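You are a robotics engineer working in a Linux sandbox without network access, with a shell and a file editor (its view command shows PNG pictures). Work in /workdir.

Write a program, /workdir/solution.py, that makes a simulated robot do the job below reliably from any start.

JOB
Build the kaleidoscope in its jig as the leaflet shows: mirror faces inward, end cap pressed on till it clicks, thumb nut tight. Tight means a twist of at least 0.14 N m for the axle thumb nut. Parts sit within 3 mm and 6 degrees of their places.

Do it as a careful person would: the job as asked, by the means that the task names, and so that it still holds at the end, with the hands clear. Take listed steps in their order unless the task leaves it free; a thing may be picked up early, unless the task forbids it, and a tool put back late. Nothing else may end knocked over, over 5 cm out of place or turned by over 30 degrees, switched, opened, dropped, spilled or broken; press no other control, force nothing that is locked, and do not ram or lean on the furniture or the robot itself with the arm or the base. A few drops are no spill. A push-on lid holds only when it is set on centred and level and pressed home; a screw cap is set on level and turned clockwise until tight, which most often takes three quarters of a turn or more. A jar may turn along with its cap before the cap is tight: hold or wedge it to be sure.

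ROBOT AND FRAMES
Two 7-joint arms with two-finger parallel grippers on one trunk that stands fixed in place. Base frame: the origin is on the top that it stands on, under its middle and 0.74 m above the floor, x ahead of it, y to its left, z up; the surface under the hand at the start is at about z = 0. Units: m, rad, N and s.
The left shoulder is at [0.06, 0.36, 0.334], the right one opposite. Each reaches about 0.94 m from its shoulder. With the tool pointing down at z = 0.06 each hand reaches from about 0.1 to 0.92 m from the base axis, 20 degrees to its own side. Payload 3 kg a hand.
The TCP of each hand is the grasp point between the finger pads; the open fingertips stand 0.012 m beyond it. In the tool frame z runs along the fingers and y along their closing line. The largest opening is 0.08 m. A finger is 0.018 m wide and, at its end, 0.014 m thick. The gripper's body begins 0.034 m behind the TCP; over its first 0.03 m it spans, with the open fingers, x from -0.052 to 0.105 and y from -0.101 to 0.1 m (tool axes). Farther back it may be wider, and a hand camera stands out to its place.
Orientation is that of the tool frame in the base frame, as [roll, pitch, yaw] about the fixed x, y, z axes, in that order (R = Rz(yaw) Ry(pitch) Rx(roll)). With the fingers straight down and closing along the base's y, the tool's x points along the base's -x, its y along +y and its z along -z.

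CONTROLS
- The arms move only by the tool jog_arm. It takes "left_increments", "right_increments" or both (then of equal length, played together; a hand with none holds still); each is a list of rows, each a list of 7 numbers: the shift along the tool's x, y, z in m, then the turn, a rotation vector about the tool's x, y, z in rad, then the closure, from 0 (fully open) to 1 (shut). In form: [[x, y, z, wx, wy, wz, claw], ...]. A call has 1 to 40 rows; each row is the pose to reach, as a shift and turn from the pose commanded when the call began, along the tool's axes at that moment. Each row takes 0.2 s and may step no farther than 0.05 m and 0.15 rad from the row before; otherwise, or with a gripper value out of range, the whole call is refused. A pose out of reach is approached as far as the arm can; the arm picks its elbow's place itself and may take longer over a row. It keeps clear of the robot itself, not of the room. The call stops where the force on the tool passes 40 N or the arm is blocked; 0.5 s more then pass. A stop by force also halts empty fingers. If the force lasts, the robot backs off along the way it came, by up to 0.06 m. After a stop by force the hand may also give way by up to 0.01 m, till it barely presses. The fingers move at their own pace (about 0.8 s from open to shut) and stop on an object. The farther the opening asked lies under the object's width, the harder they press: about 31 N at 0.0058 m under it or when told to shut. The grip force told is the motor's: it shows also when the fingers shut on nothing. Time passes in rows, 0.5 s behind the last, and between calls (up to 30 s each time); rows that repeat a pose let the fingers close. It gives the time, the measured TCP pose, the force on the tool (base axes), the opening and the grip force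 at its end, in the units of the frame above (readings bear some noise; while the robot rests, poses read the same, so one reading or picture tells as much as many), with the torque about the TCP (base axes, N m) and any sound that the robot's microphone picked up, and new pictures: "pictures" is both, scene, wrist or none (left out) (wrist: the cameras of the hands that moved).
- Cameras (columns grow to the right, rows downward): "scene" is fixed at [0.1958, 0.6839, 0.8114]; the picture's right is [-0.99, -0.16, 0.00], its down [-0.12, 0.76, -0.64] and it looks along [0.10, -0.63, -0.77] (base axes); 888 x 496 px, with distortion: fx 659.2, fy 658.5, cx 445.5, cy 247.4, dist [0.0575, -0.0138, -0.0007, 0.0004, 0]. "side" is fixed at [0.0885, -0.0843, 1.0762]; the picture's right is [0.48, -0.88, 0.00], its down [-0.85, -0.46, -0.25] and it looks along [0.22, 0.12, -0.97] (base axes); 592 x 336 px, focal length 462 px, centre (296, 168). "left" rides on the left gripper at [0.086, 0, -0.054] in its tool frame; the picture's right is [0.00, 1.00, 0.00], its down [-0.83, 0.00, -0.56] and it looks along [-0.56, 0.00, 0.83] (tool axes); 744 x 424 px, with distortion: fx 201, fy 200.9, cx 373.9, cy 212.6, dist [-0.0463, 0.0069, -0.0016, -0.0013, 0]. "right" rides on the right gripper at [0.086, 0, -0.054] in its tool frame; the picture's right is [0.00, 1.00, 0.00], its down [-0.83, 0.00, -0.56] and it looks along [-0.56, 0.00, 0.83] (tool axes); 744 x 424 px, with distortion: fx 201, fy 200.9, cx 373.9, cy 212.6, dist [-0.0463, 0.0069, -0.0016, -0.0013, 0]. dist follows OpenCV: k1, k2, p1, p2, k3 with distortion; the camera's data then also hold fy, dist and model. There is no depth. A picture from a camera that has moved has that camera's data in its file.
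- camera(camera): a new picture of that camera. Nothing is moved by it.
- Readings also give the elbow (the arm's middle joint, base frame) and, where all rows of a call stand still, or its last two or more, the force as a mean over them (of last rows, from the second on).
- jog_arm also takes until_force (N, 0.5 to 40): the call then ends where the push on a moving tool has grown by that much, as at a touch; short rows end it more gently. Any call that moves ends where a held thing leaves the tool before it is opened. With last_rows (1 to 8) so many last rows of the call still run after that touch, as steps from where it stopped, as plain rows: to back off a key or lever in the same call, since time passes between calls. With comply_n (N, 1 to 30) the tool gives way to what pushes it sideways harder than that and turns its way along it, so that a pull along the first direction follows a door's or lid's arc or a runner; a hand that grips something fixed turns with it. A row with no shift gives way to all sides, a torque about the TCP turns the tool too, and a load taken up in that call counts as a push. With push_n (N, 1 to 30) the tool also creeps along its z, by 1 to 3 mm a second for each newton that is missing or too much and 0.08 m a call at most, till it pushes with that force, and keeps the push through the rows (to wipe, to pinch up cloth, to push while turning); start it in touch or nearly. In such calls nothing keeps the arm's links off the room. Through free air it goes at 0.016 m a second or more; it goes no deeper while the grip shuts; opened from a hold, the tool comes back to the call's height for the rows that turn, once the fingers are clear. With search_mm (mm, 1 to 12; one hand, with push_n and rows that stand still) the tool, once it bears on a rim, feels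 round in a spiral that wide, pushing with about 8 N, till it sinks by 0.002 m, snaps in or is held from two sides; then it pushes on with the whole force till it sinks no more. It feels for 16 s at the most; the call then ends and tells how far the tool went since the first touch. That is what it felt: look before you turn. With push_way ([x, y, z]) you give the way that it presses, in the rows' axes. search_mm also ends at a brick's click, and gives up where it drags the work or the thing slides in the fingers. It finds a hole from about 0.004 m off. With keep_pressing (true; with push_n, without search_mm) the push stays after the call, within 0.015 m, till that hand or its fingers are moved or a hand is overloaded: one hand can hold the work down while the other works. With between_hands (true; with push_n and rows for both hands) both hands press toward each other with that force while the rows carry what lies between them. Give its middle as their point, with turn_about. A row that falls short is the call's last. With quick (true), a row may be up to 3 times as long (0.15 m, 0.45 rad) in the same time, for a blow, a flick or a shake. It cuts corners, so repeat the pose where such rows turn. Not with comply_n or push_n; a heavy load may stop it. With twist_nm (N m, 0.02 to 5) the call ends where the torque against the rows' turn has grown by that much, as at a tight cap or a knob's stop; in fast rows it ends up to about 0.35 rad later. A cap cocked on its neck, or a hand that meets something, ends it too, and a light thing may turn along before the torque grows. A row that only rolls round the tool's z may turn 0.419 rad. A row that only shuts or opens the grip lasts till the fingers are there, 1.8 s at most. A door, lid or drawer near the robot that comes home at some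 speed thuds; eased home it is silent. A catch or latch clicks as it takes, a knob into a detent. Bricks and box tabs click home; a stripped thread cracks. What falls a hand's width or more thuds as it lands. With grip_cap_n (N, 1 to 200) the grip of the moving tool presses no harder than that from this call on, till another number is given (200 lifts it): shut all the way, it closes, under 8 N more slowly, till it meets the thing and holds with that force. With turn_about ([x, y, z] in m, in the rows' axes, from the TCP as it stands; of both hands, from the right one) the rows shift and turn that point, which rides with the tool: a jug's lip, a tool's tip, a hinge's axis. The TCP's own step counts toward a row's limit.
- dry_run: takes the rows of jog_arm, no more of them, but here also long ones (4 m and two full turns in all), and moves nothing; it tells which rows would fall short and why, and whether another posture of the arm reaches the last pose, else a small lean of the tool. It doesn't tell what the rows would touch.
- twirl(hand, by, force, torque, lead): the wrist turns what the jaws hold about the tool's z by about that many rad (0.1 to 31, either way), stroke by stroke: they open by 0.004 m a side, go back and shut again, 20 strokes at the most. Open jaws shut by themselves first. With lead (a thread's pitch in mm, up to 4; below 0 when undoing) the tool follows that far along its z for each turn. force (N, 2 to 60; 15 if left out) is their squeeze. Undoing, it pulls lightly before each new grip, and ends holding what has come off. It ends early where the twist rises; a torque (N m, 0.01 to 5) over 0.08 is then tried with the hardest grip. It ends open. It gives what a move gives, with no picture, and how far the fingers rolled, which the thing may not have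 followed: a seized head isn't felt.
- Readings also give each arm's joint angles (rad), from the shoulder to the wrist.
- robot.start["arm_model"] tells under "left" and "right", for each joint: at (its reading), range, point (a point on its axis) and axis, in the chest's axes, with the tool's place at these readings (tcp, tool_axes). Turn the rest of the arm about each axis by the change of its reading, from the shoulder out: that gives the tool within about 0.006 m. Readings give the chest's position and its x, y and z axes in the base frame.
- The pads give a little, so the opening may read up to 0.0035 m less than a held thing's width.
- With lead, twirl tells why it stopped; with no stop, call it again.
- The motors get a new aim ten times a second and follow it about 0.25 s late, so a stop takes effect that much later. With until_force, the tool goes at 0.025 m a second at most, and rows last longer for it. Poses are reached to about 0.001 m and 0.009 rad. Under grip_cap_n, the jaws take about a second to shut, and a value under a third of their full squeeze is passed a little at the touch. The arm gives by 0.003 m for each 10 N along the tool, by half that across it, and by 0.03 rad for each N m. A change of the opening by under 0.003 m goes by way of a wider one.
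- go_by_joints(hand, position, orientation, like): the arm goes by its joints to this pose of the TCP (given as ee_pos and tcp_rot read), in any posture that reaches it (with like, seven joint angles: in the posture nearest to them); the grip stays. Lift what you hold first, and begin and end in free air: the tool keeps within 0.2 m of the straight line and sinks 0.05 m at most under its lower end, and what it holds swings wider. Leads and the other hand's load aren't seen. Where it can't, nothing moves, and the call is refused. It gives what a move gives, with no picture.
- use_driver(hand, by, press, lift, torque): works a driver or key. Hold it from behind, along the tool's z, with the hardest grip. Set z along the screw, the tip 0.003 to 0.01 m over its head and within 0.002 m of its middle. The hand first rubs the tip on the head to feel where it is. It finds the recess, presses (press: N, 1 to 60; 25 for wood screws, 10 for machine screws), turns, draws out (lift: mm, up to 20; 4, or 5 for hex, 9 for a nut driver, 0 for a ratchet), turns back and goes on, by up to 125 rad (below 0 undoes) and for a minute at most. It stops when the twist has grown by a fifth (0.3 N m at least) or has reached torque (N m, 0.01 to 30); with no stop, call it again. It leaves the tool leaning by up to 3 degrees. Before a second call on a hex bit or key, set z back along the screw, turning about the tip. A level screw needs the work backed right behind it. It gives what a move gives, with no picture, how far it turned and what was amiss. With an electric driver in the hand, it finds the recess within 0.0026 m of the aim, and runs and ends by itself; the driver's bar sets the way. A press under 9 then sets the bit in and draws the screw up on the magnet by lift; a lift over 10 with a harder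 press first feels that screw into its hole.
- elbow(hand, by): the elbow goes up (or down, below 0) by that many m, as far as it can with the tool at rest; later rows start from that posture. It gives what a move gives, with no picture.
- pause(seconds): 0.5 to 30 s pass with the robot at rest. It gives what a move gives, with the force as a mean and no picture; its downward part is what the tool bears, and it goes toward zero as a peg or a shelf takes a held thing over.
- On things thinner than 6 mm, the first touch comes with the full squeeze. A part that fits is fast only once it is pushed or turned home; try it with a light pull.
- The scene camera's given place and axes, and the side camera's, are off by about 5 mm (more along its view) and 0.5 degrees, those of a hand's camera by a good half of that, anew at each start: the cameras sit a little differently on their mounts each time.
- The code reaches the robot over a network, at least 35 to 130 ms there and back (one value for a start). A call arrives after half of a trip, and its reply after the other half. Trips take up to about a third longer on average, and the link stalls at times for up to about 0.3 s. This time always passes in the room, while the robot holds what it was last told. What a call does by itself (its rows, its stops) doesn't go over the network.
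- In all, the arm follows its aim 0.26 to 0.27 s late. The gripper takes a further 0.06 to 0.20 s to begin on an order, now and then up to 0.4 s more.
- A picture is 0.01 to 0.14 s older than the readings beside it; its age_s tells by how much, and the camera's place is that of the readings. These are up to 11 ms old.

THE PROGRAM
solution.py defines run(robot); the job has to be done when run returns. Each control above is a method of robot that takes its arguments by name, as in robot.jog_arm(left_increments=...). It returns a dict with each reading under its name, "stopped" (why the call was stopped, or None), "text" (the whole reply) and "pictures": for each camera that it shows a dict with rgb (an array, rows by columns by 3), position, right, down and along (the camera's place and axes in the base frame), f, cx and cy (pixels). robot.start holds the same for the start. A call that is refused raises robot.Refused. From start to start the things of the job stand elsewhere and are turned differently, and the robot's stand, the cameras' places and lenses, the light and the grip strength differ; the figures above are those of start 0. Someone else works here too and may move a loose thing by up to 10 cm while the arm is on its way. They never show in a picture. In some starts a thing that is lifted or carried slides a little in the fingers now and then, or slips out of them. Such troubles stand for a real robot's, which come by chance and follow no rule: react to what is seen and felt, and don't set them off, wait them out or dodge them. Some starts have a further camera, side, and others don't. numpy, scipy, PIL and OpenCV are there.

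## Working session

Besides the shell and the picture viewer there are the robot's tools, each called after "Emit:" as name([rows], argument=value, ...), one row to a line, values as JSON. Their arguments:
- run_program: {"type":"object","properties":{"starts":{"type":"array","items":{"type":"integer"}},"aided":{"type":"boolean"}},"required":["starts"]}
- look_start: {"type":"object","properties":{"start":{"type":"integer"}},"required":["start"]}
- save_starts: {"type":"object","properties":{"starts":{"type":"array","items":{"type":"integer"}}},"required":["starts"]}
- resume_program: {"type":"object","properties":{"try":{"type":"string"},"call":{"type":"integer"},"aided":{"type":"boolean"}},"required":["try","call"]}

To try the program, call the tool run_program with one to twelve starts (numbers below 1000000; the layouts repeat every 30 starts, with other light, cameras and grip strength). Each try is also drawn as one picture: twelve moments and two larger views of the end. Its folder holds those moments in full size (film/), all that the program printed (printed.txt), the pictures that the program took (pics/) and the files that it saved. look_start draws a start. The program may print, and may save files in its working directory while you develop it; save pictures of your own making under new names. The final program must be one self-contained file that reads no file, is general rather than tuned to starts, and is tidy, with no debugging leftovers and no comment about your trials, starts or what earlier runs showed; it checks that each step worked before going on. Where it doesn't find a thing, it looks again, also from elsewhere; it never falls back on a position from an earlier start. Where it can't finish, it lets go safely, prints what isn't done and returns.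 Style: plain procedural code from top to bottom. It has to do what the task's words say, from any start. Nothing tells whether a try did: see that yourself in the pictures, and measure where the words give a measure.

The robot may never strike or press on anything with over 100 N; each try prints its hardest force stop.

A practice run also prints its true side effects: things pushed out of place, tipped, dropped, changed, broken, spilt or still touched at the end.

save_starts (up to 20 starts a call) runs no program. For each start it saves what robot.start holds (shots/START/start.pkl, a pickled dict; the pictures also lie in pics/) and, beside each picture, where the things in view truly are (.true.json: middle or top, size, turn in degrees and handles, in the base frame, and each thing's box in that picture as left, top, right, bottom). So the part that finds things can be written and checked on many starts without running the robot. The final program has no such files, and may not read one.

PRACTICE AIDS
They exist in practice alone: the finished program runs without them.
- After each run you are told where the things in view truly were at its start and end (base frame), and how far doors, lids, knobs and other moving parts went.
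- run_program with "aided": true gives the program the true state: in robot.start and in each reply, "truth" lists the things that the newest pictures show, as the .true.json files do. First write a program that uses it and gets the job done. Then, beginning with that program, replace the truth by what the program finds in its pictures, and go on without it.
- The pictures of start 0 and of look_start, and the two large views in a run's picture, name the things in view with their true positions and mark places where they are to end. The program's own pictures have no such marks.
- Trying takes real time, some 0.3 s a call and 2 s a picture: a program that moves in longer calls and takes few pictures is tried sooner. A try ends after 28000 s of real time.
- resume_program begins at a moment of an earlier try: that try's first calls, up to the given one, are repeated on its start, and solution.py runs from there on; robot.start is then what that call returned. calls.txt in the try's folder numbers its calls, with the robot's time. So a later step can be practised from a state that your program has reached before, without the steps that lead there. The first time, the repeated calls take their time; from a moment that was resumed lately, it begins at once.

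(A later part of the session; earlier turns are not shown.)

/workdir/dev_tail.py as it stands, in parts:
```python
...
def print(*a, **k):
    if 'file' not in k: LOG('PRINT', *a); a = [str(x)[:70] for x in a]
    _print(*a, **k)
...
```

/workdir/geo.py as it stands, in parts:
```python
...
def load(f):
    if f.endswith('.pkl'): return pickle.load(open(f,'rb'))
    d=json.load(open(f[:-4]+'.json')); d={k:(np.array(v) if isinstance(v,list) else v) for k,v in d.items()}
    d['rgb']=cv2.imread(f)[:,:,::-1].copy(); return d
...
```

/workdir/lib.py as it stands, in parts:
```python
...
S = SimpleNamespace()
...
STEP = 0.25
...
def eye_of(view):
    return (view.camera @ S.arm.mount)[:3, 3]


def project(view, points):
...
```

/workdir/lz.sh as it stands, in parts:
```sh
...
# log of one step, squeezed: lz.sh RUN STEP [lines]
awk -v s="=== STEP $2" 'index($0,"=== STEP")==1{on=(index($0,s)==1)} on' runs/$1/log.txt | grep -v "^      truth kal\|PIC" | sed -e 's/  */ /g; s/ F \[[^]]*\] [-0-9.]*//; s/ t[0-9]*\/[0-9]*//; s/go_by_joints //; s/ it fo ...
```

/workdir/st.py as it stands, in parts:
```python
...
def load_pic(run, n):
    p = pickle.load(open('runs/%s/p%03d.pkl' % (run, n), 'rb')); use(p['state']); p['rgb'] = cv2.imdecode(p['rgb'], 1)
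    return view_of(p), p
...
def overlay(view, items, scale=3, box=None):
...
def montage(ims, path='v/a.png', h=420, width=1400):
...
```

```bash
cd /workdir && for s in 45 56 69 33 62 66 41 72 48 60 70; do echo "## $s"; for st in "red wheel" spacer "green wheel" nut; do awk -v s="=== STEP $st" 'index($0,"=== STEP")==1{on=(index($0,s)==1)} on' runs/040_start$s/log.txt | grep -E "until_force': 2.5|search_mm" | sed -e 's/  */ /g; s/\] \[[^]]*\] w/] w/; s/ t[0-9]*\/[0-9]*//; s/stopped in row [0-9]* ([a-z]* hand)//; s/.head pan, tilt.: \[[^]]*\]//; s/{.until_force.: 2.5}//; s/{.push_n.*since the first touch.://; s/ w[0-9.]* F/ F/' | sed "s/^/${st:0:3}/" | cut -c1-170; done; done
```

```text
## 45
red 320 jogR [ 343.6 -129.7 168.4] F [-0.2, -0.3, -0.3] 0.0  STOP : touch
spa 346 jogR [ 344.4 -129.3 201.1] F [0.8, -0.3, 0.5] 0.01  STOP : touch
spa 347 jogR [ 345.6 -129.4 178.6] F [0.1, 1.0, 0.7] 0.03  [0.0013, 0.0, -0.0225]} STOP : it sank and bears again, or is held from two sides
spa 348 jogR [ 345.6 -129.3 178.6] F [-0.8, 0.5, -0.3] -0.01  STOP : touch
gre 383 jogL [ 343.1 -129.6 193.3] F [0.5, 0.5, 0.8] -0.01  STOP : touch
## 56
red 209 jogR [392.8 -78.6 206.3] F [0.4, -1.5, 0.5] 0.01  STOP : touch
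red 210 jogR [394.6 -79.9 169.8] F [-0.6, -0.4, -0.2] -0.01  [0.0017, -0.001, -0.0365]} STOP : it sank and bears again, or is held from two sides
red 211 jogR [394.6 -79.9 169.7] F [-0.6, 0.0, 0.4] -0.03  STOP : touch
spa 234 jogR [392.5 -79.6 200.3] F [0.1, -1.0, 0.0] -0.01  STOP : touch
spa 235 jogR [393. -80. 178.1] F [0.5, 0.2, 1.3] -0.04  [-0.0001, -0.0008, -0.0224]} STOP : it sank and bears again, or is held from two sides
spa 236 jogR [393.2 -79.8 178.1] F [0.2, 0.3, 0.3] -0.03  STOP : touch
gre 278 jogL [392. -79. 206.] F [0.7, -0.4, 0.1] 0.02  STOP : touch
gre 279 jogL [393.5 -78. 193.7] F [-0.6, -1.0, 1.0] -0.04  [0.002, 0.0003, -0.0126]} STOP : it sank and bears again, or is held from two sides
gre 280 jogL [393.6 -78.7 193.5] F [-1.0, -0.7, -0.2] 0.01  STOP : touch
nut 304 jogL [392.9 -79.1 208.7] F [0.3, -1.0, 0.0] 0.0  STOP : touch
## 69
red 192 jogL [394.1 -79.3 206.3] F [0.1, -0.1, 0.4] -0.03  STOP : touch
red 193 jogL [395.2 -78.7 169.6] F [-0.8, -0.9, 0.7] 0.02  [0.0007, 0.0006, -0.0365]} STOP : it sank and bears again, or is held from two sides
red 194 jogL [395.3 -78.8 169.6] F [-0.5, -0.7, 0.7] -0.01  STOP : touch
spa 221 jogR [393.9 -76.5 214. ] F [-0.4, -0.6, 0.6] 0.01  STOP : touch
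spa 228 jogR [393.9 -78.4 214.2] F [0.3, 0.2, -0.4] 0.0  STOP : touch
spa 229 jogR [394.4 -78.4 214.1] F [-1.1, -0.1, 2.7] 0.02  [0.0001, -0.0002, 0.0]} 
spa 230 jogR [394.5 -78.5 214.1] F [-0.3, 0.6, 1.1] 0.01  STOP : touch
spa 238 jogR [393.8 -78.6 214.1] F [0.2, -0.9, 0.6] 0.02  STOP : touch
spa 239 jogR [391. -77.2 214.2] F [0.4, 0.9, 2.4] 0.01  [-0.003, 0.0012, 0.0]} 
spa 240 jogR [390.9 -77.4 214.2] F [0.5, 0.3, 1.2] 0.0  STOP : touch
spa 250 jogR [392.8 -78.1 214.2] F [0.1, -0.3, 0.1] -0.03  STOP : touch
spa 251 jogR [392.8 -78.4 212.6] F [-0.3, 2.3, 4.6] 0.02  [0.0002, -0.0001, -0.0016]} 
spa 252 jogR [393. -78.8 212.6] F [-0.4, 0.8, 1.6] -0.02  STOP : touch
spa 258 jogR [394. -78.8 214.3] F [-0.5, 0.1, 0.5] -0.03  STOP : touch
spa 259 jogR [392.5 -78.8 214.4] F [0.0, 0.0, 2.8] 0.0  [-0.0017, -0.0001, 0.0002]} 
spa 260 jogR [392.5 -78.8 214.3] F [0.0, -0.1, 0.7] -0.02  STOP : touch
spa 265 jogR [393.7 -79.3 214.4] F [0.6, 0.3, 1.8] -0.01  STOP : touch
spa 266 jogR [390.1 -74.9 212.6] F [-0.6, 0.5, 2.6] 0.01  [-0.003, 0.0042, -0.0018]} 
spa 267 jogR [390. -74.9 212.6] F [0.6, 0.2, 1.4] -0.01  STOP : touch
spa 321 jogL [393.2 -80.3 177.9] F [-0.1, 0.3, 1.0] 0.0  STOP : touch
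gre 348 jogL [394.2 -79.6 204.9] F [0.8, 0.8, 0.9] 0.01  STOP : touch
gre 349 jogL [393.3 -79.6 192.5] F [0.1, -0.6, 3.1] 0.04  [-0.0001, -0.0002, 0.0]} 
gre 350 jogL [393.6 -79.4 192.5] F [-0.7, -0.6, 2.0] 0.01  STOP : touch
nut 396 jogL [393.3 -80.4 208.3] F [1.2, -0.2, -0.7] -0.01  STOP : touch
## 33
red 205 jogL [ 393.1 -129.8 205.9] F [0.0, 0.2, 0.5] 0.0  {} STOP : touch
red 206 jogL [ 392. -128.5 169.5] F [0.6, 0.7, 0.7] 0.0  [-0.001, 0.0014, -0.0361], } STOP : it sank and bears again, or is held from two sides
red 207 jogL [ 392.7 -128.9 169.4] F [0.2, 0.8, -0.1] -0.02  {} STOP : touch
## 62
red 276 jogL [392.6 -29.8 204.9] F [0.8, 0.2, 1.2] 0.0  STOP : touch
red 277 jogL [393.5 -31.9 168.5] F [-0.2, 1.6, 0.9] -0.03  [0.0013, -0.0017, -0.0364]} STOP : it sank and bears again, or is held from two sides
red 278 jogL [393.7 -31.9 168.5] F [-1.1, 1.2, 1.1] 0.02  STOP : touch
spa 304 jogL [392.6 -30.1 177.8] F [1.5, 0.2, 0.6] -0.02  STOP : touch
gre 328 jogL [392.8 -30.5 207. ] F [-0.2, -0.8, -0.2] 0.01  STOP : touch
gre 329 jogL [391.7 -30.8 194.4] F [0.2, 0.0, 0.7] -0.04  [-0.0013, -0.0003, -0.0125]} STOP : it sank and bears again, or is held from two sides
gre 330 jogL [391.8 -30.9 194.3] F [0.5, -0.4, 0.7] 0.01  STOP : touch
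nut 351 jogL [391.7 -29.2 216.3] F [-0.7, 0.4, -0.1] -0.02  STOP : touch
nut 352 jogL [392.6 -24.1 210.6] F [-0.5, 0.3, 1.1] 0.0  [0.0009, 0.0047, -0.0054]} STOP : it sank and bears again, or is held from two sides
nut 353 jogL [392.8 -24.2 210.5] F [-0.5, 0.0, 1.3] 0.01  STOP : touch
## 66
red 249 jogL [392.1 -79.9 204.6] F [-0.2, -0.1, -0.6] 0.0  STOP : touch
red 250 jogL [389. -81.7 170. ] F [2.3, 0.1, 2.1] 0.0  [-0.003, -0.0017, 0.0013]} 
red 251 jogL [389. -81.9 169.9] F [2.1, -1.3, 0.9] -0.01  STOP : touch
spa 275 jogL [392.2 -80.9 200.3] F [-0.8, 0.2, 0.7] -0.01  STOP : touch
spa 276 jogL [395.1 -80.1 178. ] F [0.7, 0.9, 1.0] -0.02  [0.0023, 0.0009, -0.0226]} STOP : it sank and bears again, or is held from two sides
spa 277 jogL [395.3 -80.2 178. ] F [0.3, 0.9, -0.1] 0.0  STOP : touch
gre 315 jogL [392.4 -80.4 204.9] F [0.2, 0.0, 1.2] 0.03  STOP : touch
gre 316 jogL [394.9 -80.7 192.5] F [-0.3, 1.3, 0.8] 0.03  [0.0022, -0.0005, -0.0125]} STOP : it sank and bears again, or is held from two sides
gre 317 jogL [395.4 -80.7 192.3] F [0.1, 1.0, 0.4] -0.04  STOP : touch
nut 363 jogR [393.4 -79.8 209. ] F [0.1, -0.5, 1.0] -0.04  STOP : touch
## 41
red 201 jogR [343.1 69.9 205.9] F [-0.2, -0.9, 1.4] -0.01  {} STOP : touch
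red 202 jogR [343.1 69.8 169.5] F [0.1, 0.3, 1.1] -0.04  [-0.0002, -0.0004, -0.0364], } STOP : it sank and bears again, or is held from two sides
red 203 jogR [343.1 69.8 169.5] F [0.6, 0.0, -0.1] 0.01  {} STOP : touch
spa 230 jogR [342.6 69.6 200.9] F [-0.3, -0.4, 0.5] 0.0  {} STOP : touch
spa 231 jogR [344. 68.9 178.7] F [-0.5, 0.3, -0.2] 0.01  [0.0013, -0.0009, -0.0225], } STOP : it sank and bears again, or is held from two sides
spa 232 jogR [344. 69. 178.7] F [-0.4, -0.3, 0.4] 0.03  {} STOP : touch
gre 289 jogL [342.9 70.5 192.3] F [0.6, -0.5, 0.3] 0.02  {} STOP : touch
nut 314 jogL [343.3 71.3 208.6] F [-0.6, -0.5, 0.1] -0.02  {} STOP : touch
## 72
red 267 jogL [393. -78.2 168.4] F [0.1, -0.5, 0.5] -0.01  STOP : touch
spa 297 jogL [392.9 -79.4 201.2] F [0.1, 0.2, 0.9] 0.0  STOP : touch
spa 298 jogL [395.5 -80.2 178.6] F [0.5, 0.4, 1.4] 0.01  [0.0013, -0.0007, -0.0225]} STOP : it sank and bears again, or is held from two sides
spa 299 jogL [395.7 -80.2 178.6] F [0.0, -0.3, 0.8] 0.03  STOP : touch
gre 326 jogL [395.1 -79.4 192.9] F [-0.3, 1.0, -0.1] 0.01  STOP : touch
nut 352 jogL [393.2 -78.9 209.2] F [0.1, 0.2, -0.7] -0.03  STOP : touch
## 48
red 243 jogR [393.2 -79.5 206.2] F [0.0, -0.4, -0.1] 0.01  STOP : touch
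red 244 jogR [392. -78.2 170. ] F [2.1, 0.9, 1.8] -0.01  [-0.001, 0.0015, 0.0004]} 
red 245 jogR [392.3 -78.2 169.9] F [0.9, -0.5, 0.4] 0.03  STOP : touch
spa 270 jogR [393.2 -79.3 214.7] F [0.0, 0.6, 0.4] 0.03  STOP : touch
spa 271 jogR [393.9 -79. 179.5] F [-0.3, -0.4, 1.0] 0.03  [0.0006, 0.0, -0.0225]} STOP : it sank and bears again, or is held from two sides
spa 272 jogR [394. -78.9 179.5] F [-0.4, 0.7, 1.0] -0.01  STOP : touch
gre 355 jogR [392.3 -80.4 205.9] F [0.6, 1.0, 0.7] 0.01  STOP : touch
gre 356 jogR [394.4 -79.9 193.5] F [0.4, 0.9, 1.7] 0.03  [0.002, 0.0, -0.0126]} STOP : it sank and bears again, or is held from two sides
gre 357 jogR [394.4 -79.9 193.5] F [0.1, 1.5, 0.9] -0.06  STOP : touch
nut 383 jogR [393.5 -79.3 208.6] F [0.8, 0.3, 0.8] 0.0  STOP : touch
## 60
red 203 jogR [343.4 69.6 206.1] F [-0.8, 0.5, 0.4] 0.04  STOP : touch
red 204 jogR [342.2 69.6 169.5] F [0.5, -0.4, -0.9] -0.02  [-0.0013, -0.0002, -0.0365]} STOP : it sank and bears again, or is held from two sides
red 205 jogR [342.2 69.6 169.5] F [-0.2, 0.4, 0.0] 0.01  STOP : touch
spa 229 jogR [344. 69.8 201.2] F [0.1, -1.1, 0.7] -0.02  STOP : touch
spa 230 jogR [342.5 69.4 178.7] F [0.0, 0.8, 0.1] -0.01  [-0.0014, -0.0004, -0.0225]} STOP : it sank and bears again, or is held from two sides
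spa 231 jogR [342.5 69.4 178.7] F [-0.1, -0.1, 0.6] 0.02  STOP : touch
gre 337 jogR [342.7 70.5 205.8] F [-1.0, -0.9, 0.4] 0.02  STOP : touch
gre 338 jogR [343.1 70.2 193.6] F [-1.1, -0.2, 0.3] 0.0  [0.0003, -0.0004, -0.0125]} STOP : it sank and bears again, or is held from two sides
gre 339 jogR [343.2 70.3 193.6] F [0.9, -0.2, 1.4] 0.0  STOP : touch
nut 366 jogR [342.5 70.3 208.9] F [0.2, -0.6, 1.0] 0.01  STOP : touch
## 70
red 250 jogL [343.8 20.2 205.1] F [-1.0, 0.1, 0.3] -0.03  STOP : touch
red 251 jogL [343.8 20.7 168.7] F [-0.3, -0.5, -0.1] -0.01  [-0.0001, 0.0004, -0.0365]} STOP : it sank and bears again, or is held from two sides
red 252 jogL [343.8 20.6 168.7] F [-1.1, 0.0, 0.9] -0.01  STOP : touch
spa 289 jogL [343.2 20.3 200.9] F [0.8, -0.3, -0.3] 0.0  STOP : touch
spa 290 jogL [343.1 20.6 178.7] F [0.2, -0.3, 0.6] 0.02  [-0.0004, 0.0005, -0.0224]} STOP : it sank and bears again, or is held from two sides
spa 291 jogL [343.2 20.5 178.7] F [0.0, 0.5, 0.9] 0.01  STOP : touch
gre 320 jogL [343.9 19.2 209.1] F [-0.7, 1.8, 0.8] 0.04  STOP : touch
gre 321 jogL [345. 20.4 196.5] F [0.1, -1.3, 0.2] -0.02  [0.0014, 0.0007, -0.0126]} STOP : it sank and bears again, or is held from two sides
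gre 322 jogL [345. 20.4 196.5] F [-0.2, 0.0, 0.8] -0.03  STOP : touch
nut 349 jogL [344.2 19.7 208.7] F [-0.5, 0.2, 0.0] -0.03  STOP : touch
```

```bash
cd /workdir && awk 'index($0,"=== STEP")==1{on=(index($0,"=== STEP spacer")==1)} on' runs/040_start69/log.txt | grep -v "go_[LR]" | sed -e 's/  */ /g; s/\] \[[^]]*\] w/] w/; s/ F \[[^]]*\] [-0-9.]*//; s/ t[0-9]*\/[0-9]*//' | cut -c1-140 | head -42
```

```text
=== STEP spacer after call 198
> pick spacer
 effort spacer left 5.75
 effort spacer right 1.74
> park
 201 jogR [ 365.9 -172.8 1042.7] w26.0 
 205 PIC 38 drift [0.3 0.9 0. ]
 fit spacer 0.94 37 moved [-0.03 0.48 0. 0. 0. 0. ] at [ 320.03 -460.06 0. ] 
 best_pose 0.89 tilt 0
 206 jogR [ 320.4 -459.9 41.8] w26.0 {'until_force': 4} 
 208 PIC 39 drift [-0.1 0. 0. ]
 fit spacer 0.90 47 moved [-0.29 -0.78 0. 0. 0. 0. ] at [ 319.74 -460.84 0. ] 
 209 jogR [ 319.7 -461.4 14.1] w26.0 {'until_force': 4} 
 210 jogR [ 319.7 -461.4 14. ] w11.9 
 211 jogR [ 319.6 -460.5 72.8] w11.9 {'until_force': 10} 
> carry_to_seat spacer 0.06
> line_up 0.043
 215 PIC 40 drift [-1. 0.4 -0.1]
 truth black spacer [0.392, -0.082, 0.232] 160.0 91 [0.223, 0.242]
 fit spacer 0.84 28 moved [-0.51 -1.11 0. -0. 0. 0. ] at [393.35 -78.83 225.4 ] 
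 fit spacer 1.00 27 moved [ 0.56 1.56 2.58 -6.18 0.99 0. ] at [392.28 -81.49 227.98] 
 fit spacer 1.00 28 moved [ 0.51 1. 2.55 -12.48 1.72 -0. ] at [392.33 -80.94 227.95] 
 217 jogR [393.8 -76.4 218.7] w11.9 {'until_force': 3} 
 221 jogR [393.9 -76.5 214. ] w11.9 {'until_force': 2.5} STOP stopped in row 4 (right hand): touch
 222 jogR [393.1 -77.3 222.9] w11.9 {'until_force': 8} 
> line_up 0.043
 224 PIC 41 drift [0. 0.1 0. ]
 truth black spacer [0.392, -0.08, 0.216] 146.0 97 [0.206, 0.226]
 fit spacer 0.98 27 moved [-0.85 -2.43 0. 0. -0. 0. ] at [393. -78.06 209.4 ] 
 225 jogR [392.3 -79.1 220.7] w11.9 {'until_force': 3} 
 228 jogR [393.9 -78.4 214.2] w11.9 {'until_force': 2.5} STOP stopped in row 4 (right hand): touch
 229 jogR [394.4 -78.4 214.1] w11.9 {'push_n': 4, 'search_mm': 4} {'the right tool went since the first touch': [0.0001, -0.0002, 0.0]} 
 230 jogR [394.5 -78.5 214.1] w11.9 {'until_force': 2.5} STOP stopped in row 2 (right hand): touch
 231 jogR [393.8 -77.8 225.2] w11.9 {'until_force': 8} 
> line_up 0.043
 233 PIC 42 drift [0. 0. 0.]
 truth black spacer [0.393, -0.081, 0.218] 146.0 96 [0.209, 0.228]
 fit spacer 0.97 28 moved [-0.11 -0.03 0. 0. -0. -0. ] at [393.82 -78.59 211.7 ] 
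 234 jogR [392.3 -79.3 220.8] w11.9 {'until_force': 3} 
 238 jogR [393.8 -78.6 214.1] w11.9 {'until_force': 2.5} STOP stopped in row 4 (right hand): touch
 239 jogR [391. -77.2 214.2] w11.9 {'push_n': 4, 'search_mm': 4} {'the right tool went since the first touch': [-0.003, 0.0012, 0.0]} 
 240 jogR [390.9 -77.4 214.2] w11.9 {'until_force': 2.5} STOP stopped in row 2 (right hand): touch
```

```bash
cd /workdir && cat > lq.sh <<'EOF'
#!/bin/bash
# log of one step without plain moves: lq.sh RUN STEP [first] [last] [width]
awk -v s="=== STEP $2" 'index($0,"=== STEP")==1{on=(index($0,s)==1)} on' runs/$1/log.txt | grep -v "go_[LR]\|truth kal" | sed -e 's/  */ /g; s/\] \[[^]]*\] w/] w/; s/ F \[[^]]*\] [-0-9.]*//; s/ t[0-9]*\/[0-9]*//; s/ drift.*//; s/.head pan, tilt.: \[[^]]*\]//; s/ {} //; s/stopped in row [0-9]* ([a-z]* hand)//' -e "s/{'until_force': \([0-9.]*\)}/u\1/" | cut -c1-${5:-130} | sed -n "${3:-1},${4:-60}p"
EOF
chmod +x lq.sh; ./lq.sh 040_start58 cap 1 110
```

```text
=== STEP cap after call 123
> pick cap
 effort cap right 1.46
 124 jogR [364.9 -70.8 194.3] w38.3 
 128 PIC 24
 fit cap 0.97 110 moved [-3.06 -0.24 0. 0. 0. 0.23] at [296.9 130.19 12. ] 
 best_pose 0.96 tilt 0
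 129 jogR [298.1 130.4 71.6] w38.3 u4 
 131 PIC 25
 fit cap 0.99 129 moved [ 0.02 -0.25 0. 0. 0. -0.69] at [297.12 130.07 12. ] 
 132 jogR [297.5 129.5 43.7] w38.3 u4 
 133 jogR [297.5 129.5 43.7] w25.5 
 134 jogR [298.3 130.2 103.6] w25.5 u10 
> carry_to_seat cap 0.09
> line_up 0.04
 140 PIC 26
 truth brass end cap [0.362, -0.079, 0.224] -90.0 0 [0.212, 0.236]
 fit cap 0.97 98 moved [-0.06 -0.33 -0.1 0.69 -0.08 0.55] at [370.18 -78.99 211.8 ] 
PRINT cap: the part has turned in the fingers
> get_clear
 141 jogR [369.9 -78.9 243.5] w25.5 
 142 jogR [368.7 -77.7 263. ] w25.5 u12 
> put_down
 144 PIC 27
 truth brass end cap [0.361, -0.078, 0.243] -90.0 0 [0.231, 0.255]
 fit cap 0.97 98 moved [-0.06 -0.08 0.01 0.13 -0.05 -0.04] at [368.94 -77.8 231.11] 
 148 PIC 28
 149 jogR [ 410.4 -279.9 43.6] w25.5 u2 STOP : touch
 150 jogR [ 410.4 -279.9 43.6] w39.3 
 151 jogR [ 410.4 -280.1 94.1] w39.3 u12 
 153 PIC 29
 find cap True 0.94 8 (array([ 412.39, -281.14, 15.59]), 2)
> pick cap
 effort cap right 0.97
 154 jogR [ 410.4 -280.1 94. ] w38.5 
 157 PIC 30
 fit cap 0.93 108 moved [ 0.4 0.67 0.01 0.87 -2.66 -0.51] at [ 411.61 -281.14 15.59] 
 best_pose 0.86 tilt 0
 158 jogR [ 410.4 -280.7 75.2] w38.5 u4 
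 160 PIC 31
 fit cap 0.95 128 moved [ 0.86 -0.19 -1.87 -1.29 0.31 -0.04] at [ 411.3 -280.29 13.73] 
 161 jogR [ 409.7 -279.7 47.1] w38.5 u4 
 162 jogR [ 409.7 -279.7 47.2] w25.2 
 163 jogR [ 410.7 -279.7 106.4] w25.2 u10 
> carry_to_seat cap 0.09
PRINT cap: the part has slipped out of the fingers
> get_clear
 165 jogR [ 435.2 -210.4 174.7] w0.1 
 166 jogR [ 435.2 -210.4 174.6] w39.7 
> pick cap
> locate cap
 170 PIC 32
 find cap True 0.92 4 (array([ 437.03, -261.3 , 12. ]), 0)
 effort cap right 1.16
 effort cap left 1.11
 171 jogR [ 390.6 -263.6 247. ] w37.9 
 174 PIC 33
 fit cap 0.99 110 moved [-0.3 -2.22 0. 0. 0. -0.94] at [ 438.77 -262.72 12. ] 
 best_pose 0.97 tilt 0
 175 jogR [ 440.3 -262.7 71.5] w37.9 u4 
 177 PIC 34
 fit cap 0.97 135 moved [ 0.09 -0.73 0. 0. 0. -0.15] at [ 439.43 -263.04 12. ] 
 178 jogR [ 440.5 -264.1 47.6] w37.9 u4 STOP : touch
PRINT cap: the fingers touched something on the way to the cap
> get_clear
 179 jogR [ 440.4 -264.1 47.7] w37.9 
 180 jogR [ 440.1 -263.9 67.3] w37.9 u12 
> pick cap
 effort cap right 1.18
 effort cap left 1.11
> park
 185 PIC 35
 188 PIC 36
 192 PIC 37
 195 PIC 38
 198 PIC 39
 fit board 1.00 1941 moved [-0. 0. 0. 0. 0. 0.] at [370.01 -79.61 0. ] mount [ 1.34 -0.75 -4.59 -0.12 0.27 -0.18]
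 fit board 0.93 2557 moved [-0. 0. 0. 0. 0. 0.] at [370.01 -79.61 0. ] mount [ 1.31 -0.68 -4.59 -0.11 0.27 -0.18]
 199 jogL [369.6 -79.8 265.8] w38.0 
 202 PIC 40
 fit cap 0.46 108 moved [-0.14 -5.26 0. 0. 0. -1.82] at [ 443.78 -266. 12. ] 
 best_pose 0.64 tilt 17
PRINT cap: the cap does not lie as it did
> get_clear
 203 jogL [ 438.3 -262.3 103.9] w38.0 
> pick cap
 effort cap left 0.99
 204 jogL [ 438.3 -262.3 103.9] w38.0 
 207 PIC 41
 fit cap 0.78 111 moved [-0.86 -1.38 -0.06 -2.53 -3.71 1.2 ] at [ 434.92 -259.58 18.18] 
 best_pose 0.95 tilt 0
PRINT cap: the cap does not lie as it did
> get_clear
 208 jogL [ 441.1 -267. 109. ] w38.0 
> pick cap
 effort cap left 1.01
 209 jogL [ 441.1 -267. 109. ] w38.0 
 212 PIC 42
 fit cap 0.97 107 moved [ 0.19 -0.53 1.34 -2.06 -2.07 -0.31] at [ 436.28 -261.73 21.11] 
 best_pose 0.95 tilt 0
PRINT cap: the cap does not lie as it did
> get_clear
 213 jogL [ 434.8 -261.2 112.2] w38.0 
> pick cap
 effort cap left 0.97
 effort cap right 1.21
 214 jogL [ 434.8 -261.3 112.2] w38.0 
 217 PIC 43
 fit cap 0.96 105 moved [1.54 3.52 0. 0. 0. 0.48] at [ 429.94 -256.24 12. ] 
 best_pose 0.98 tilt 0
```

```bash
cd /workdir && cat > tr.py <<'EOF'
import pickle,glob,sys
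last=None
for f in sorted(glob.glob('/workdir/runs/%s/p*.pkl'%sys.argv[1])):
    p=pickle.load(open(f,'rb'))
    for t in p['truth'] or []:
        k=(t['centre'],t['yaw'],t['tilt'])
        if sys.argv[2] in t['name'] and k!=last: last=k; print(f[-8:-4],p['state']['reply']['t'],*k)
EOF
python tr.py 040_start58 cap; ./lq.sh 040_start58 cap 111 150; python - <<'EOF'
from st import *
ims=[]
for n in (29,33,34,40,42,43):
    v,p=load_pic('040_start58',n); 
    it=S.things.get('cap') or S.held
    ims.append(overlay(v,[it],3))
montage(ims,h=330)
EOF
```

```text
p001 6.6 [0.305, 0.13, 0.024] 89.0 0
p026 212.3 [0.362, -0.079, 0.224] -90.0 0
p027 216.2 [0.361, -0.078, 0.243] -90.0 0
p028 222.0 [0.402, -0.28, 0.074] -90.0 1
p029 232.2 [0.403, -0.28, 0.024] -90.0 0
p032 262.4 [0.431, -0.254, 0.024] 28.0 180
p047 401.1 [0.431, -0.254, 0.024] 29.0 180
 218 jogL [ 429.8 -255.8 71.8] w38.0 u4 
 220 PIC 44
 fit cap 0.67 127 moved [-0.29 0.23 0. 0. 0. -0.15] at [ 429.59 -256.36 12. ] 
 221 jogL [ 428.6 -256.4 48.4] w38.0 u4 STOP : touch
PRINT cap: the fingers touched something on the way to the cap
> get_clear
 222 jogL [ 428.5 -256.5 48.4] w38.0 
 223 jogL [ 428.9 -256.3 67.8] w38.0 u12 
> pick cap
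 effort cap left 1.01
 effort cap right 1.21
 224 jogL [ 428.9 -256.3 67.7] w38.0 
 227 PIC 45
 fit cap 0.96 108 moved [ 0.34 -0.94 0. 0. 0. 0.13] at [ 430.57 -256.58 12. ] 
 best_pose 0.93 tilt 0
 228 jogL [ 430. -256.8 71.4] w38.0 u4 
 230 PIC 46
 fit cap 0.65 127 moved [-0.33 -0.01 0. 0. 0. 0.11] at [ 430.4 -256.86 12. ] 
 231 jogL [ 429.2 -259. 48.3] w38.2 u4 STOP : touch
PRINT cap: the fingers touched something on the way to the cap
> get_clear
 232 jogL [ 429.1 -258.9 48.3] w38.2 
 233 jogL [ 429.4 -257.4 67.9] w38.3 u12 
> pick cap
 effort cap left 0.96
 effort cap right 1.21
 234 jogL [ 429.4 -257.5 67.8] w38.3 
 237 PIC 47
 fit cap 0.95 105 moved [0.21 0.49 0. 0. 0. 1.59] at [ 430.09 -256.42 12. ] 
 best_pose 0.98 tilt 0
PRINT cap: the cap does not lie as it did
> get_clear
 238 jogL [ 429.5 -256.4 103.8] w38.3 
> get_clear
 239 jogL [ 429.5 -256.4 103.8] w38.3 
> park
PRINT Not done: cap, room for the wheels, red wheel, spacer, green wheel, nut
END real 947 cpu 86
```

View /workdir/v/a.png

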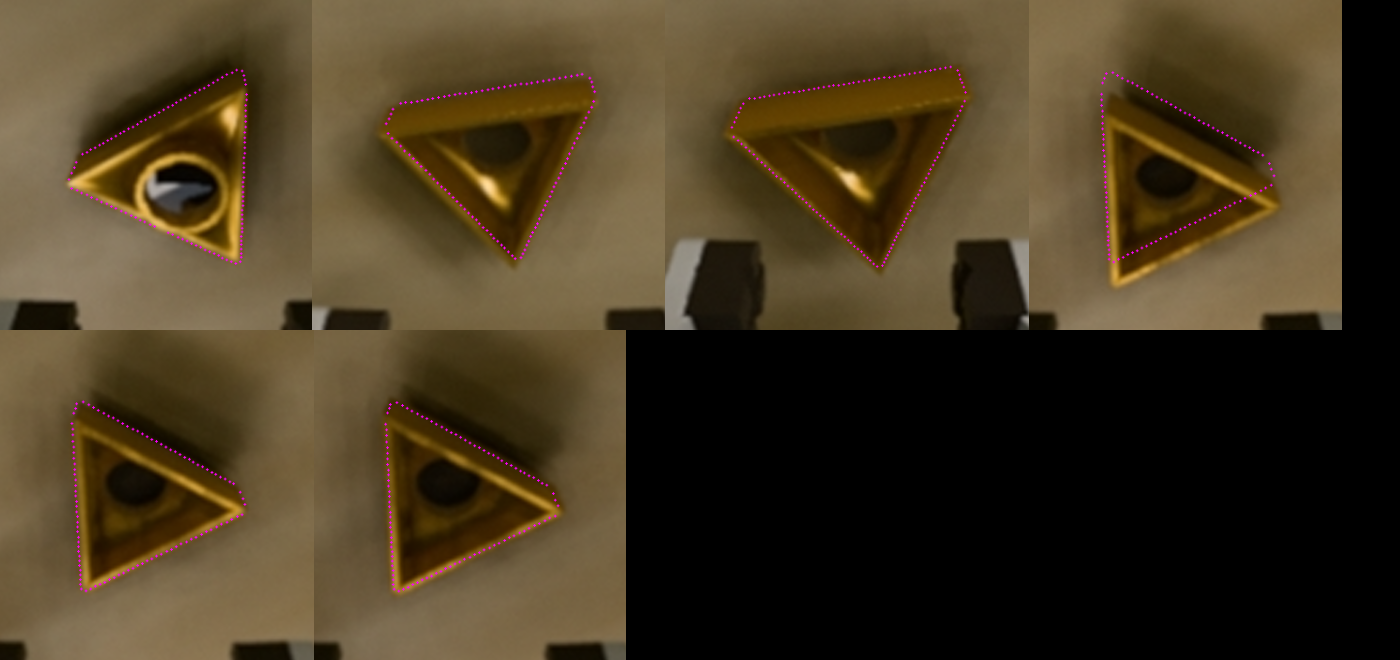

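```bash
cd /workdir && cat x_drop2.py; cat > idx.py <<'EOF'
import pickle,glob,os
from collections import defaultdict
I=pickle.load(open('idx.pkl','rb')) if os.path.exists('idx.pkl') else {}
for f in sorted(glob.glob('runs/*/p[0-9]*.pkl')):
    if f in I or int(f[5:8])<29: continue
    try: p=pickle.load(open(f,'rb'))
    except Exception as e: continue
    st=p['state']; I[f]=(p['truth'],st['held'].kind if st.get('held') else None,p['position'])
pickle.dump(I,open('idx.pkl','wb'))
if __name__=='__main__':
    D=defaultdict(list)
    for f,(T,h,pos) in I.items():
        for t in T or []:
            if 'mirror' not in t['name'] and 'kal' not in t['name'] and t['tilt']>25 and t['centre'][2]<.06: D[f[5:-9],t['name'],tuple(t['centre']),t['tilt']].append(int(f[-7:-4]))
    for k,v in D.items(): print(*k,len(v),v[-6:])
EOF
python idx.py
```

```text
rng = np.random.default_rng(int(abs(robot_seed)) if 'robot_seed' in globals() else os.getpid())
def drop(name):
    for _ in range(3):
        if succeeds(name, fetch, name): break
        succeeds(name, get_clear)
    else: return
    seats = S.things['barrel'].frame @ seats_of(name)
    works = seats @ inverse(S.grip)
    q = options_for(works, shifted(works, (0.09 if name == 'cap' else AXLE_TIP + 0.025 - SEAT_HEIGHTS[name]) * UP), seat_costs(name, inverse(S.grip)[None])[:, 0], np.inf)[0][2]
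    way = [S.q] + route(q)
    path = np.concatenate([joint_way(a, b)[:-1] for a, b in zip(way, way[1:])])
    tools = chain(path)[0]; d = np.r_[0, np.cumsum(np.linalg.norm(np.diff(tools[:, :3, 3], axis=0), axis=1))]
    k = min(int(np.searchsorted(d, rng.uniform(-0.01, min(d[-1] - .02, 0.3)))), len(path) - 2)
    if k: travel([w for w in way[1:] if np.abs(path[:k] - w).max(1).min() < 1e-6] + [path[k]])
    direction = unit((inverse(tools[k]) @ tools[k + 1])[:3, 3]) * (k > 0)
    LOG('DROP at', vec(S.tool)[:3], k, d[k])
    S.held = S.held_name = None; S.closure = 1 - (S.width + 0.012) / 0.08
    play([[*(direction * 0.02 * i), 0, 0, 0] for i in (1, 2, 3)], None)
    stand(5)
    jog(shifted(S.aim, 0.05 * UP))
def looks(_):
    for lookout in LOOKOUTS[:5]: look_from_lookout(*lookout)
def attempt(name, step):
    LOG('=== STEP', name, 'after call', _n[0]); pickle.dump((state(), _n[0]), open('state_%s.pkl' % name.replace(' ', '_'), 'wb'))
    succeeds(name, step, name); succeeds(name, get_clear); return True
STEPS = [('survey', survey), *[(name, drop) for name in ('spacer', 'nut', 'cap', 'red wheel', 'green wheel')], ('looks', looks), ('end', lambda _: None)]Traceback (most recent call last):
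  File "/workdir/idx.py", line 8, in <module>
    st=p['state']; I[f]=(p['truth'],st['held'].kind if st.get('held') else None,p['position'])
       ~^^^^^^^^^
KeyError: 'state'
```

```bash
cd /workdir && sed -i "s/    st=p\['state'\];/    if 'state' not in p: continue\n    st=p['state'];/" idx.py && python idx.py
```

```text
032_start9 black spacer (0.32, -0.459, 0.006) 90 13 [8, 9, 10, 11, 12, 13]
035_start15 axle thumb nut (0.141, -0.435, 0.012) 90 17 [12, 13, 14, 15, 16, 17]
037_start15 axle thumb nut (0.141, -0.435, 0.012) 90 23 [18, 19, 20, 21, 22, 23]
037_start18 axle thumb nut (0.484, -0.223, 0.019) 180 15 [20, 21, 22, 23, 24, 25]
037_start20 black spacer (0.236, -0.422, 0.018) 90 16 [19, 20, 21, 22, 23, 24]
037_start3 brass end cap (0.254, -0.266, 0.026) 119 9 [19, 20, 21, 22, 23, 24]
037_start5 brass end cap (0.3, -0.085, 0.024) 180 14 [21, 22, 23, 24, 25, 26]
037_start9 black spacer (0.32, -0.459, 0.006) 90 9 [4, 5, 6, 7, 8, 9]
040_start45 axle thumb nut (0.141, -0.435, 0.012) 90 65 [60, 61, 62, 63, 64, 65]
040_start58 brass end cap (0.431, -0.254, 0.024) 180 16 [42, 43, 44, 45, 46, 47]
040_start69 black spacer (0.32, -0.459, 0.006) 90 39 [34, 35, 36, 37, 38, 39]
040_start69 black spacer (0.409, -0.283, 0.018) 90 3 [48, 49, 50]
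```

```bash
cd /workdir && cat >> st.py <<'EOF'
def crop(view,point,half=.025,size=200):
    c=project(view,np.array([point]))[0]; r=half/np.linalg.norm(eye_of(view)-point)*view.focus[0]*1.1; s=size/2/r
    return cv2.warpAffine(np.clip(view.image,0,255).astype(np.uint8)[...,::-1].copy(),np.array([[s,0,size/2-s*c[0]],[0,s,size/2-s*c[1]]]),(size,size),flags=cv2.INTER_CUBIC)
def pics(key,cond,dist=(0,.16)):
    I=pickle.load(open('idx.pkl','rb')); out=[]
    for f,(T,h,pos) in I.items():
        for t in T or []:
            if key in t['name'] and cond(t,h) and dist[0]<np.linalg.norm(np.subtract(t['centre'],pos))<dist[1]: out.append((f[5:-9],int(f[-7:-4]),t))
    return out
EOF
python - <<'EOF'
from st import *
ims=[]
low=lambda t,h:t['centre'][2]<.04 and t['tilt']<10
top=lambda t,h:t['centre'][2]<.04 and t['tilt']>60
for key,cond,dist,half,n in (('spacer',low,(0,.16),.015,7),('spacer',top,(0,.25),.015,7),('nut',low,(0,.16),.022,7),('nut',top,(0,.36),.022,7),('cap',low,(0,.16),.04,7),('cap',low,(.25,.4),.04,7)):
    L=[x for x in pics(key,cond,dist) if x[0]>'037']; L=L[::max(1,len(L)//n)][:n]; print(key,[(r[4:],k) for r,k,t in L])
    row=[crop(load_pic(r,k)[0],np.array(t['centre']),half) for r,k,t in L]; ims+=row+[0*row[0]]*(n-len(row))
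montage(ims,h=170,width=1190)
EOF
```

```text
spacer [('start12', 7), ('start18', 19), ('start33', 39), ('start48', 49), ('start56', 40), ('start62', 52), ('start69', 55)]
spacer [('start20', 11), ('start20', 12), ('start9', 7), ('start9', 8), ('start9', 9), ('start69', 24), ('start69', 25)]
nut [('start12', 14), ('start5', 9), ('start41', 32), ('start48', 65), ('start62', 34), ('start66', 47), ('start69', 66)]
nut [('start15', 16), ('start18', 11), ('start18', 17), ('start18', 20), ('start18', 23), ('start45', 18), ('start45', 44)]
cap [('start12', 16), ('start18', 12), ('start3', 15), ('start6', 27), ('start45', 39), ('start56', 23), ('start60', 24)]
cap [('start11', 2), ('start11', 66), ('start18', 15), ('start33', 8), ('start45', 18), ('start56', 21), ('start66', 20)]
```

View /workdir/v/a.png

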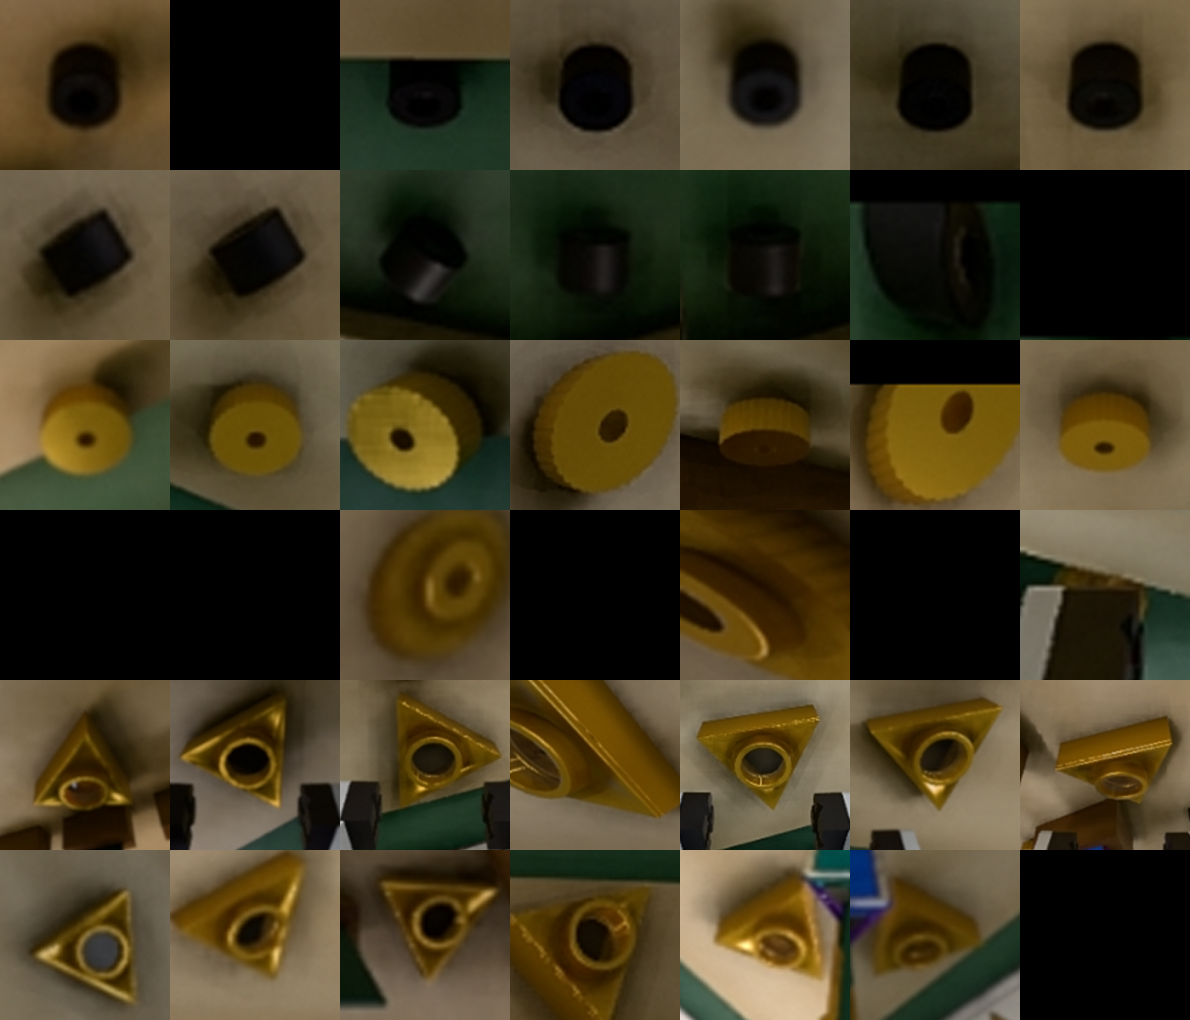

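```bash
cd /workdir && ./lq.sh 040_start72 "mirror 3" 1 200 | grep -v "PIC\|line_up\|u8\|u3" | head -48; echo; ./lq.sh 040_start70 "mirror 3" 1 200 | grep -v "PIC\|line_up\|u8\|u3" | head -48
```

```text
=== STEP mirror 3 after call 86
> pick mirror 3
 effort mirror 3 right 0.97
 87 jogR [363.6 -90. 194.9] w44.1 
 fit mirror 0.97 136 moved [-0.37 0.37 -0.17 0.13 -0.99 -0.14] at [348.96 180.31 138.03] 
 93 jogR [348.6 180. 166.5] w44.1 u4 
 fit mirror 0.98 174 moved [-0.53 -0.26 -0.1 -0.03 0.38 0.1 ] at [348.43 180.05 137.91] 
 96 jogR [348.8 179.1 139.1] w44.1 u4 
 97 jogR [348.9 179. 139.2] w30.9 
 98 jogR [348.2 179.7 200. ] w30.9 u10 
> carry_to_seat mirror 3 0.125
 truth mirror strip [0.364, -0.07, 0.201] 30.0 1 [0.14, 0.262]
 fit mirror 0.89 243 moved [-0.76 -0.03 0.37 0.58 -0.41 0.32] at [365.08 -70.11 262.59] 
 fit mirror 0.89 243 moved [-0.77 -0.01 0.39 0.57 -0.43 0.71] at [365.06 -70.12 262.61] 
 fit mirror 0.89 243 moved [-0.78 -0.02 0.38 0.58 -0.43 0.73] at [365.07 -70.13 262.6 ] 
 108 jogR [363.1 -67.8 245.3] w30.9 u2.5 STOP : touch
 truth mirror strip [0.364, -0.068, 0.195] 30.0 0 [0.134, 0.256]
 fit mirror 0.87 242 moved [-0.79 0.26 -0.16 -0.42 -0.1 0.37] at [363.75 -68.92 256.03] 
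 fit mirror 0.87 245 moved [-0.56 0.32 0.28 -0.5 -3.38 2.29] at [363.58 -68.75 256.47] 
 fit mirror 0.87 245 moved [-0.69 0.33 0.25 -0.51 -3.43 2.38] at [363.64 -68.87 256.44] 
 116 jogR [364.8 -69.7 242.3] w30.9 u2.5 STOP : touch
 truth mirror strip [0.365, -0.07, 0.194] 29.0 0 [0.133, 0.255]
 fit mirror 0.87 243 moved [ 0.54 -0.19 0.16 0.43 -0.04 -0.15] at [364.92 -70.28 255.4 ] 
 fit mirror 0.87 243 moved [ 0.78 -0.2 0.24 0.44 0.02 -0.22] at [364.81 -70.06 255.48] 
 fit mirror 0.87 243 moved [ 0.83 -0.2 0.26 0.44 0.04 -0.16] at [364.79 -70.02 255.5 ] 
 123 jogR [364.6 -68.4 242.3] w30.9 u2.5 STOP : touch
 truth mirror strip [0.365, -0.068, 0.194] 30.0 0 [0.133, 0.255]
 fit mirror 0.94 244 moved [-0.46 0.08 -0.05 -0.21 0.09 0.44] at [364.6 -68.81 255.15] 
 fit mirror 0.94 242 moved [-0.56 0.1 -0.09 -0.21 0.08 0.99] at [364.64 -68.9 255.11] 
 fit mirror 0.94 242 moved [-0.62 0.1 -0.12 -0.21 0.04 0.92] at [364.67 -68.95 255.08] 
 130 jogR [361.4 -67.5 245.2] w30.9 u2.5 STOP : touch
 truth mirror strip [0.362, -0.069, 0.195] 29.0 0 [0.134, 0.256]
 fit mirror 0.85 243 moved [ 0.85 -0.31 0.22 0.22 0.19 -0.21] at [361.42 -69.22 255.95] 
 fit mirror 0.86 245 moved [ 1.22 -0.32 0.34 0.23 0.31 -0.37] at [361.24 -68.89 256.07] 
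 fit mirror 0.83 240 moved [-3.24 0.3 -0.81 -1. -6. 1.51] at [362.95 -73.06 254.92] 
 139 jogR [364.8 -67.6 245.1] w30.9 u2.5 STOP : touch
 truth mirror strip [0.366, -0.069, 0.194] 29.0 0 [0.133, 0.255]
 fit mirror 0.95 243 moved [-0.6 0.19 -0.24 -0.21 -0.17 0.94] at [365.75 -69.54 255.41] 
 fit mirror 0.95 243 moved [-0.75 0.21 -0.3 -0.21 -0.15 2.05] at [365.81 -69.68 255.36] 
 fit mirror 0.95 243 moved [-0.77 0.2 -0.3 -0.2 -0.15 2.15] at [365.83 -69.69 255.36] 
 147 jogR [363.6 -69.8 242.2] w30.9 u2.5 STOP : touch
PRINT mirror 3: the mirror does not find its groove
> get_clear
 149 jogR [362.3 -69.3 257.2] w30.9 
 150 jogR [363.5 -69.9 277.9] w30.9 u12 
> carry_to_seat mirror 3 0.125
 truth mirror strip [0.365, -0.069, 0.201] 28.0 0 [0.14, 0.262]
 fit mirror 0.89 244 moved [-0.05 -0.1 0.03 -0.02 -0.01 -0.15] at [365.03 -69.84 262.15] 

=== STEP mirror 3 after call 84
> pick mirror 3
 effort mirror 3 right 1.17
 85 jogR [313.2 7.1 195.4] w44.1 
 fit mirror 0.97 141 moved [-0.5 -0.04 -0.29 0.04 -0.82 -0.08] at [299.8 279.82 137.91] 
 91 jogR [299.8 279.9 166.6] w44.1 u4 
 fit mirror 0.97 180 moved [-2.08 -0.09 -0.03 0.03 0.57 0.82] at [297.72 279.73 137.85] 
 94 jogR [297.6 280. 139.3] w44.1 u4 
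 95 jogR [297.3 279.7 138.8] w31.3 
 96 jogR [298.1 280. 199.2] w31.3 u10 
> carry_to_seat mirror 3 0.125
 truth mirror strip [0.315, 0.031, 0.202] 29.0 1 [0.141, 0.263]
 fit mirror 0.74 260 moved [-0.15 0.11 0.61 -0.14 -0.79 0.06] at [314.84 30.17 262.56] 
 fit mirror 0.71 259 moved [-0.34 0.28 0.8 -0.28 -2.63 0.45] at [314.79 29.91 262.75] 
 fit mirror 0.71 257 moved [-0.73 0.3 0.71 -0.3 -2.9 1. ] at [314.96 29.56 262.66] 
 105 jogR [315.3 29.8 241.7] w31.3 u2.5 STOP : touch
 truth mirror strip [0.315, 0.03, 0.195] 29.0 0 [0.134, 0.256]
 fit mirror 0.67 257 moved [-0.56 0.16 0.03 0.04 -0.67 -0.33] at [314.88 29.59 255.99] 
 fit mirror 0.67 255 moved [-0.88 0.17 -0.04 0.03 -0.8 -0.75] at [315.04 29.31 255.92] 
 fit mirror 0.63 261 moved [-5.49 1.04 -1.09 -0.97 -4.74 2.73] at [316.56 24.88 254.89] 
 113 jogR [315.1 30.9 241.4] w31.3 u2.5 STOP : touch
 truth mirror strip [0.315, 0.031, 0.195] 29.0 1 [0.134, 0.256]
 fit mirror 0.71 257 moved [-0.49 -0.05 0.12 -0.48 -2.13 0.37] at [315.07 30.49 256.02] 
 fit mirror 0.71 255 moved [-1.25 0.04 -0.03 -0.53 -2.42 2.02] at [315.36 29.79 255.86] 
 fit mirror 0.71 255 moved [-1.75 0.15 -0.15 -0.6 -2.7 2.77] at [315.53 29.3 255.74] 
 120 jogR [313.5 31.7 241. ] w31.3 u2.5 STOP : touch
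 truth mirror strip [0.314, 0.029, 0.195] 29.0 3 [0.134, 0.256]
 fit mirror 0.70 264 moved [ 1.11 -0.3 0.2 -0.34 -2.8 0.47] at [312.47 31.79 256.35] 
 fit mirror 0.70 264 moved [ 1.46 -0.28 0.29 -0.37 -2.71 0.82] at [312.28 32.08 256.44] 
 fit mirror 0.73 264 moved [ 1.16 -0.26 0.44 -0.37 -4.6 0.89] at [312.42 31.81 256.59] 
 126 jogR [312.7 31.1 240.8] w31.3 u2.5 STOP : touch
 truth mirror strip [0.314, 0.027, 0.195] 28.0 4 [0.134, 0.257]
 fit mirror 0.68 258 moved [-1.59 0.52 -0.25 -0.35 -3.21 0.27] at [313.42 29.16 256.58] 
 fit mirror 0.68 261 moved [-1.85 0.67 -0.27 -0.52 -3.77 4.13] at [313.42 28.86 256.56] 
 fit mirror 0.75 263 moved [-0.8 0.82 -0.08 -0.75 -4.39 8.91] at [312.76 29.7 256.75] 
 135 jogR [314.8 33. 244.1] w31.3 u2.5 STOP : touch
 truth mirror strip [0.316, 0.026, 0.195] 19.0 6 [0.134, 0.257]
 fit mirror 0.54 260 moved [-0.08 -0.21 -0.16 0.41 0.01 0.88] at [314.76 32.2 256.13] 
 fit mirror 0.76 249 moved [-0.01 -0.78 -0.18 1.82 5.08 -8.85] at [315.22 32.55 256.12] 
 fit mirror 0.63 260 moved [-2.25 0.51 -0.22 -1.23 -4.9 0.83] at [315.21 29.97 256.09] 
 141 jogR [314.1 31.2 241.2] w31.3 u2.5 STOP : touch
PRINT mirror 3: the mirror does not find its groove
> get_clear
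 143 jogR [313.6 31. 256.5] w31.3 
 144 jogR [313.4 30.8 276.3] w31.3 u12 
> carry_to_seat mirror 3 0.125
 truth mirror strip [0.315, 0.03, 0.201] 28.0 0 [0.14, 0.262]
 fit mirror 0.76 264 moved [ 0.73 -0.04 0.33 0.03 0.23 -0.55] at [314.55 30.85 262.61] 
```

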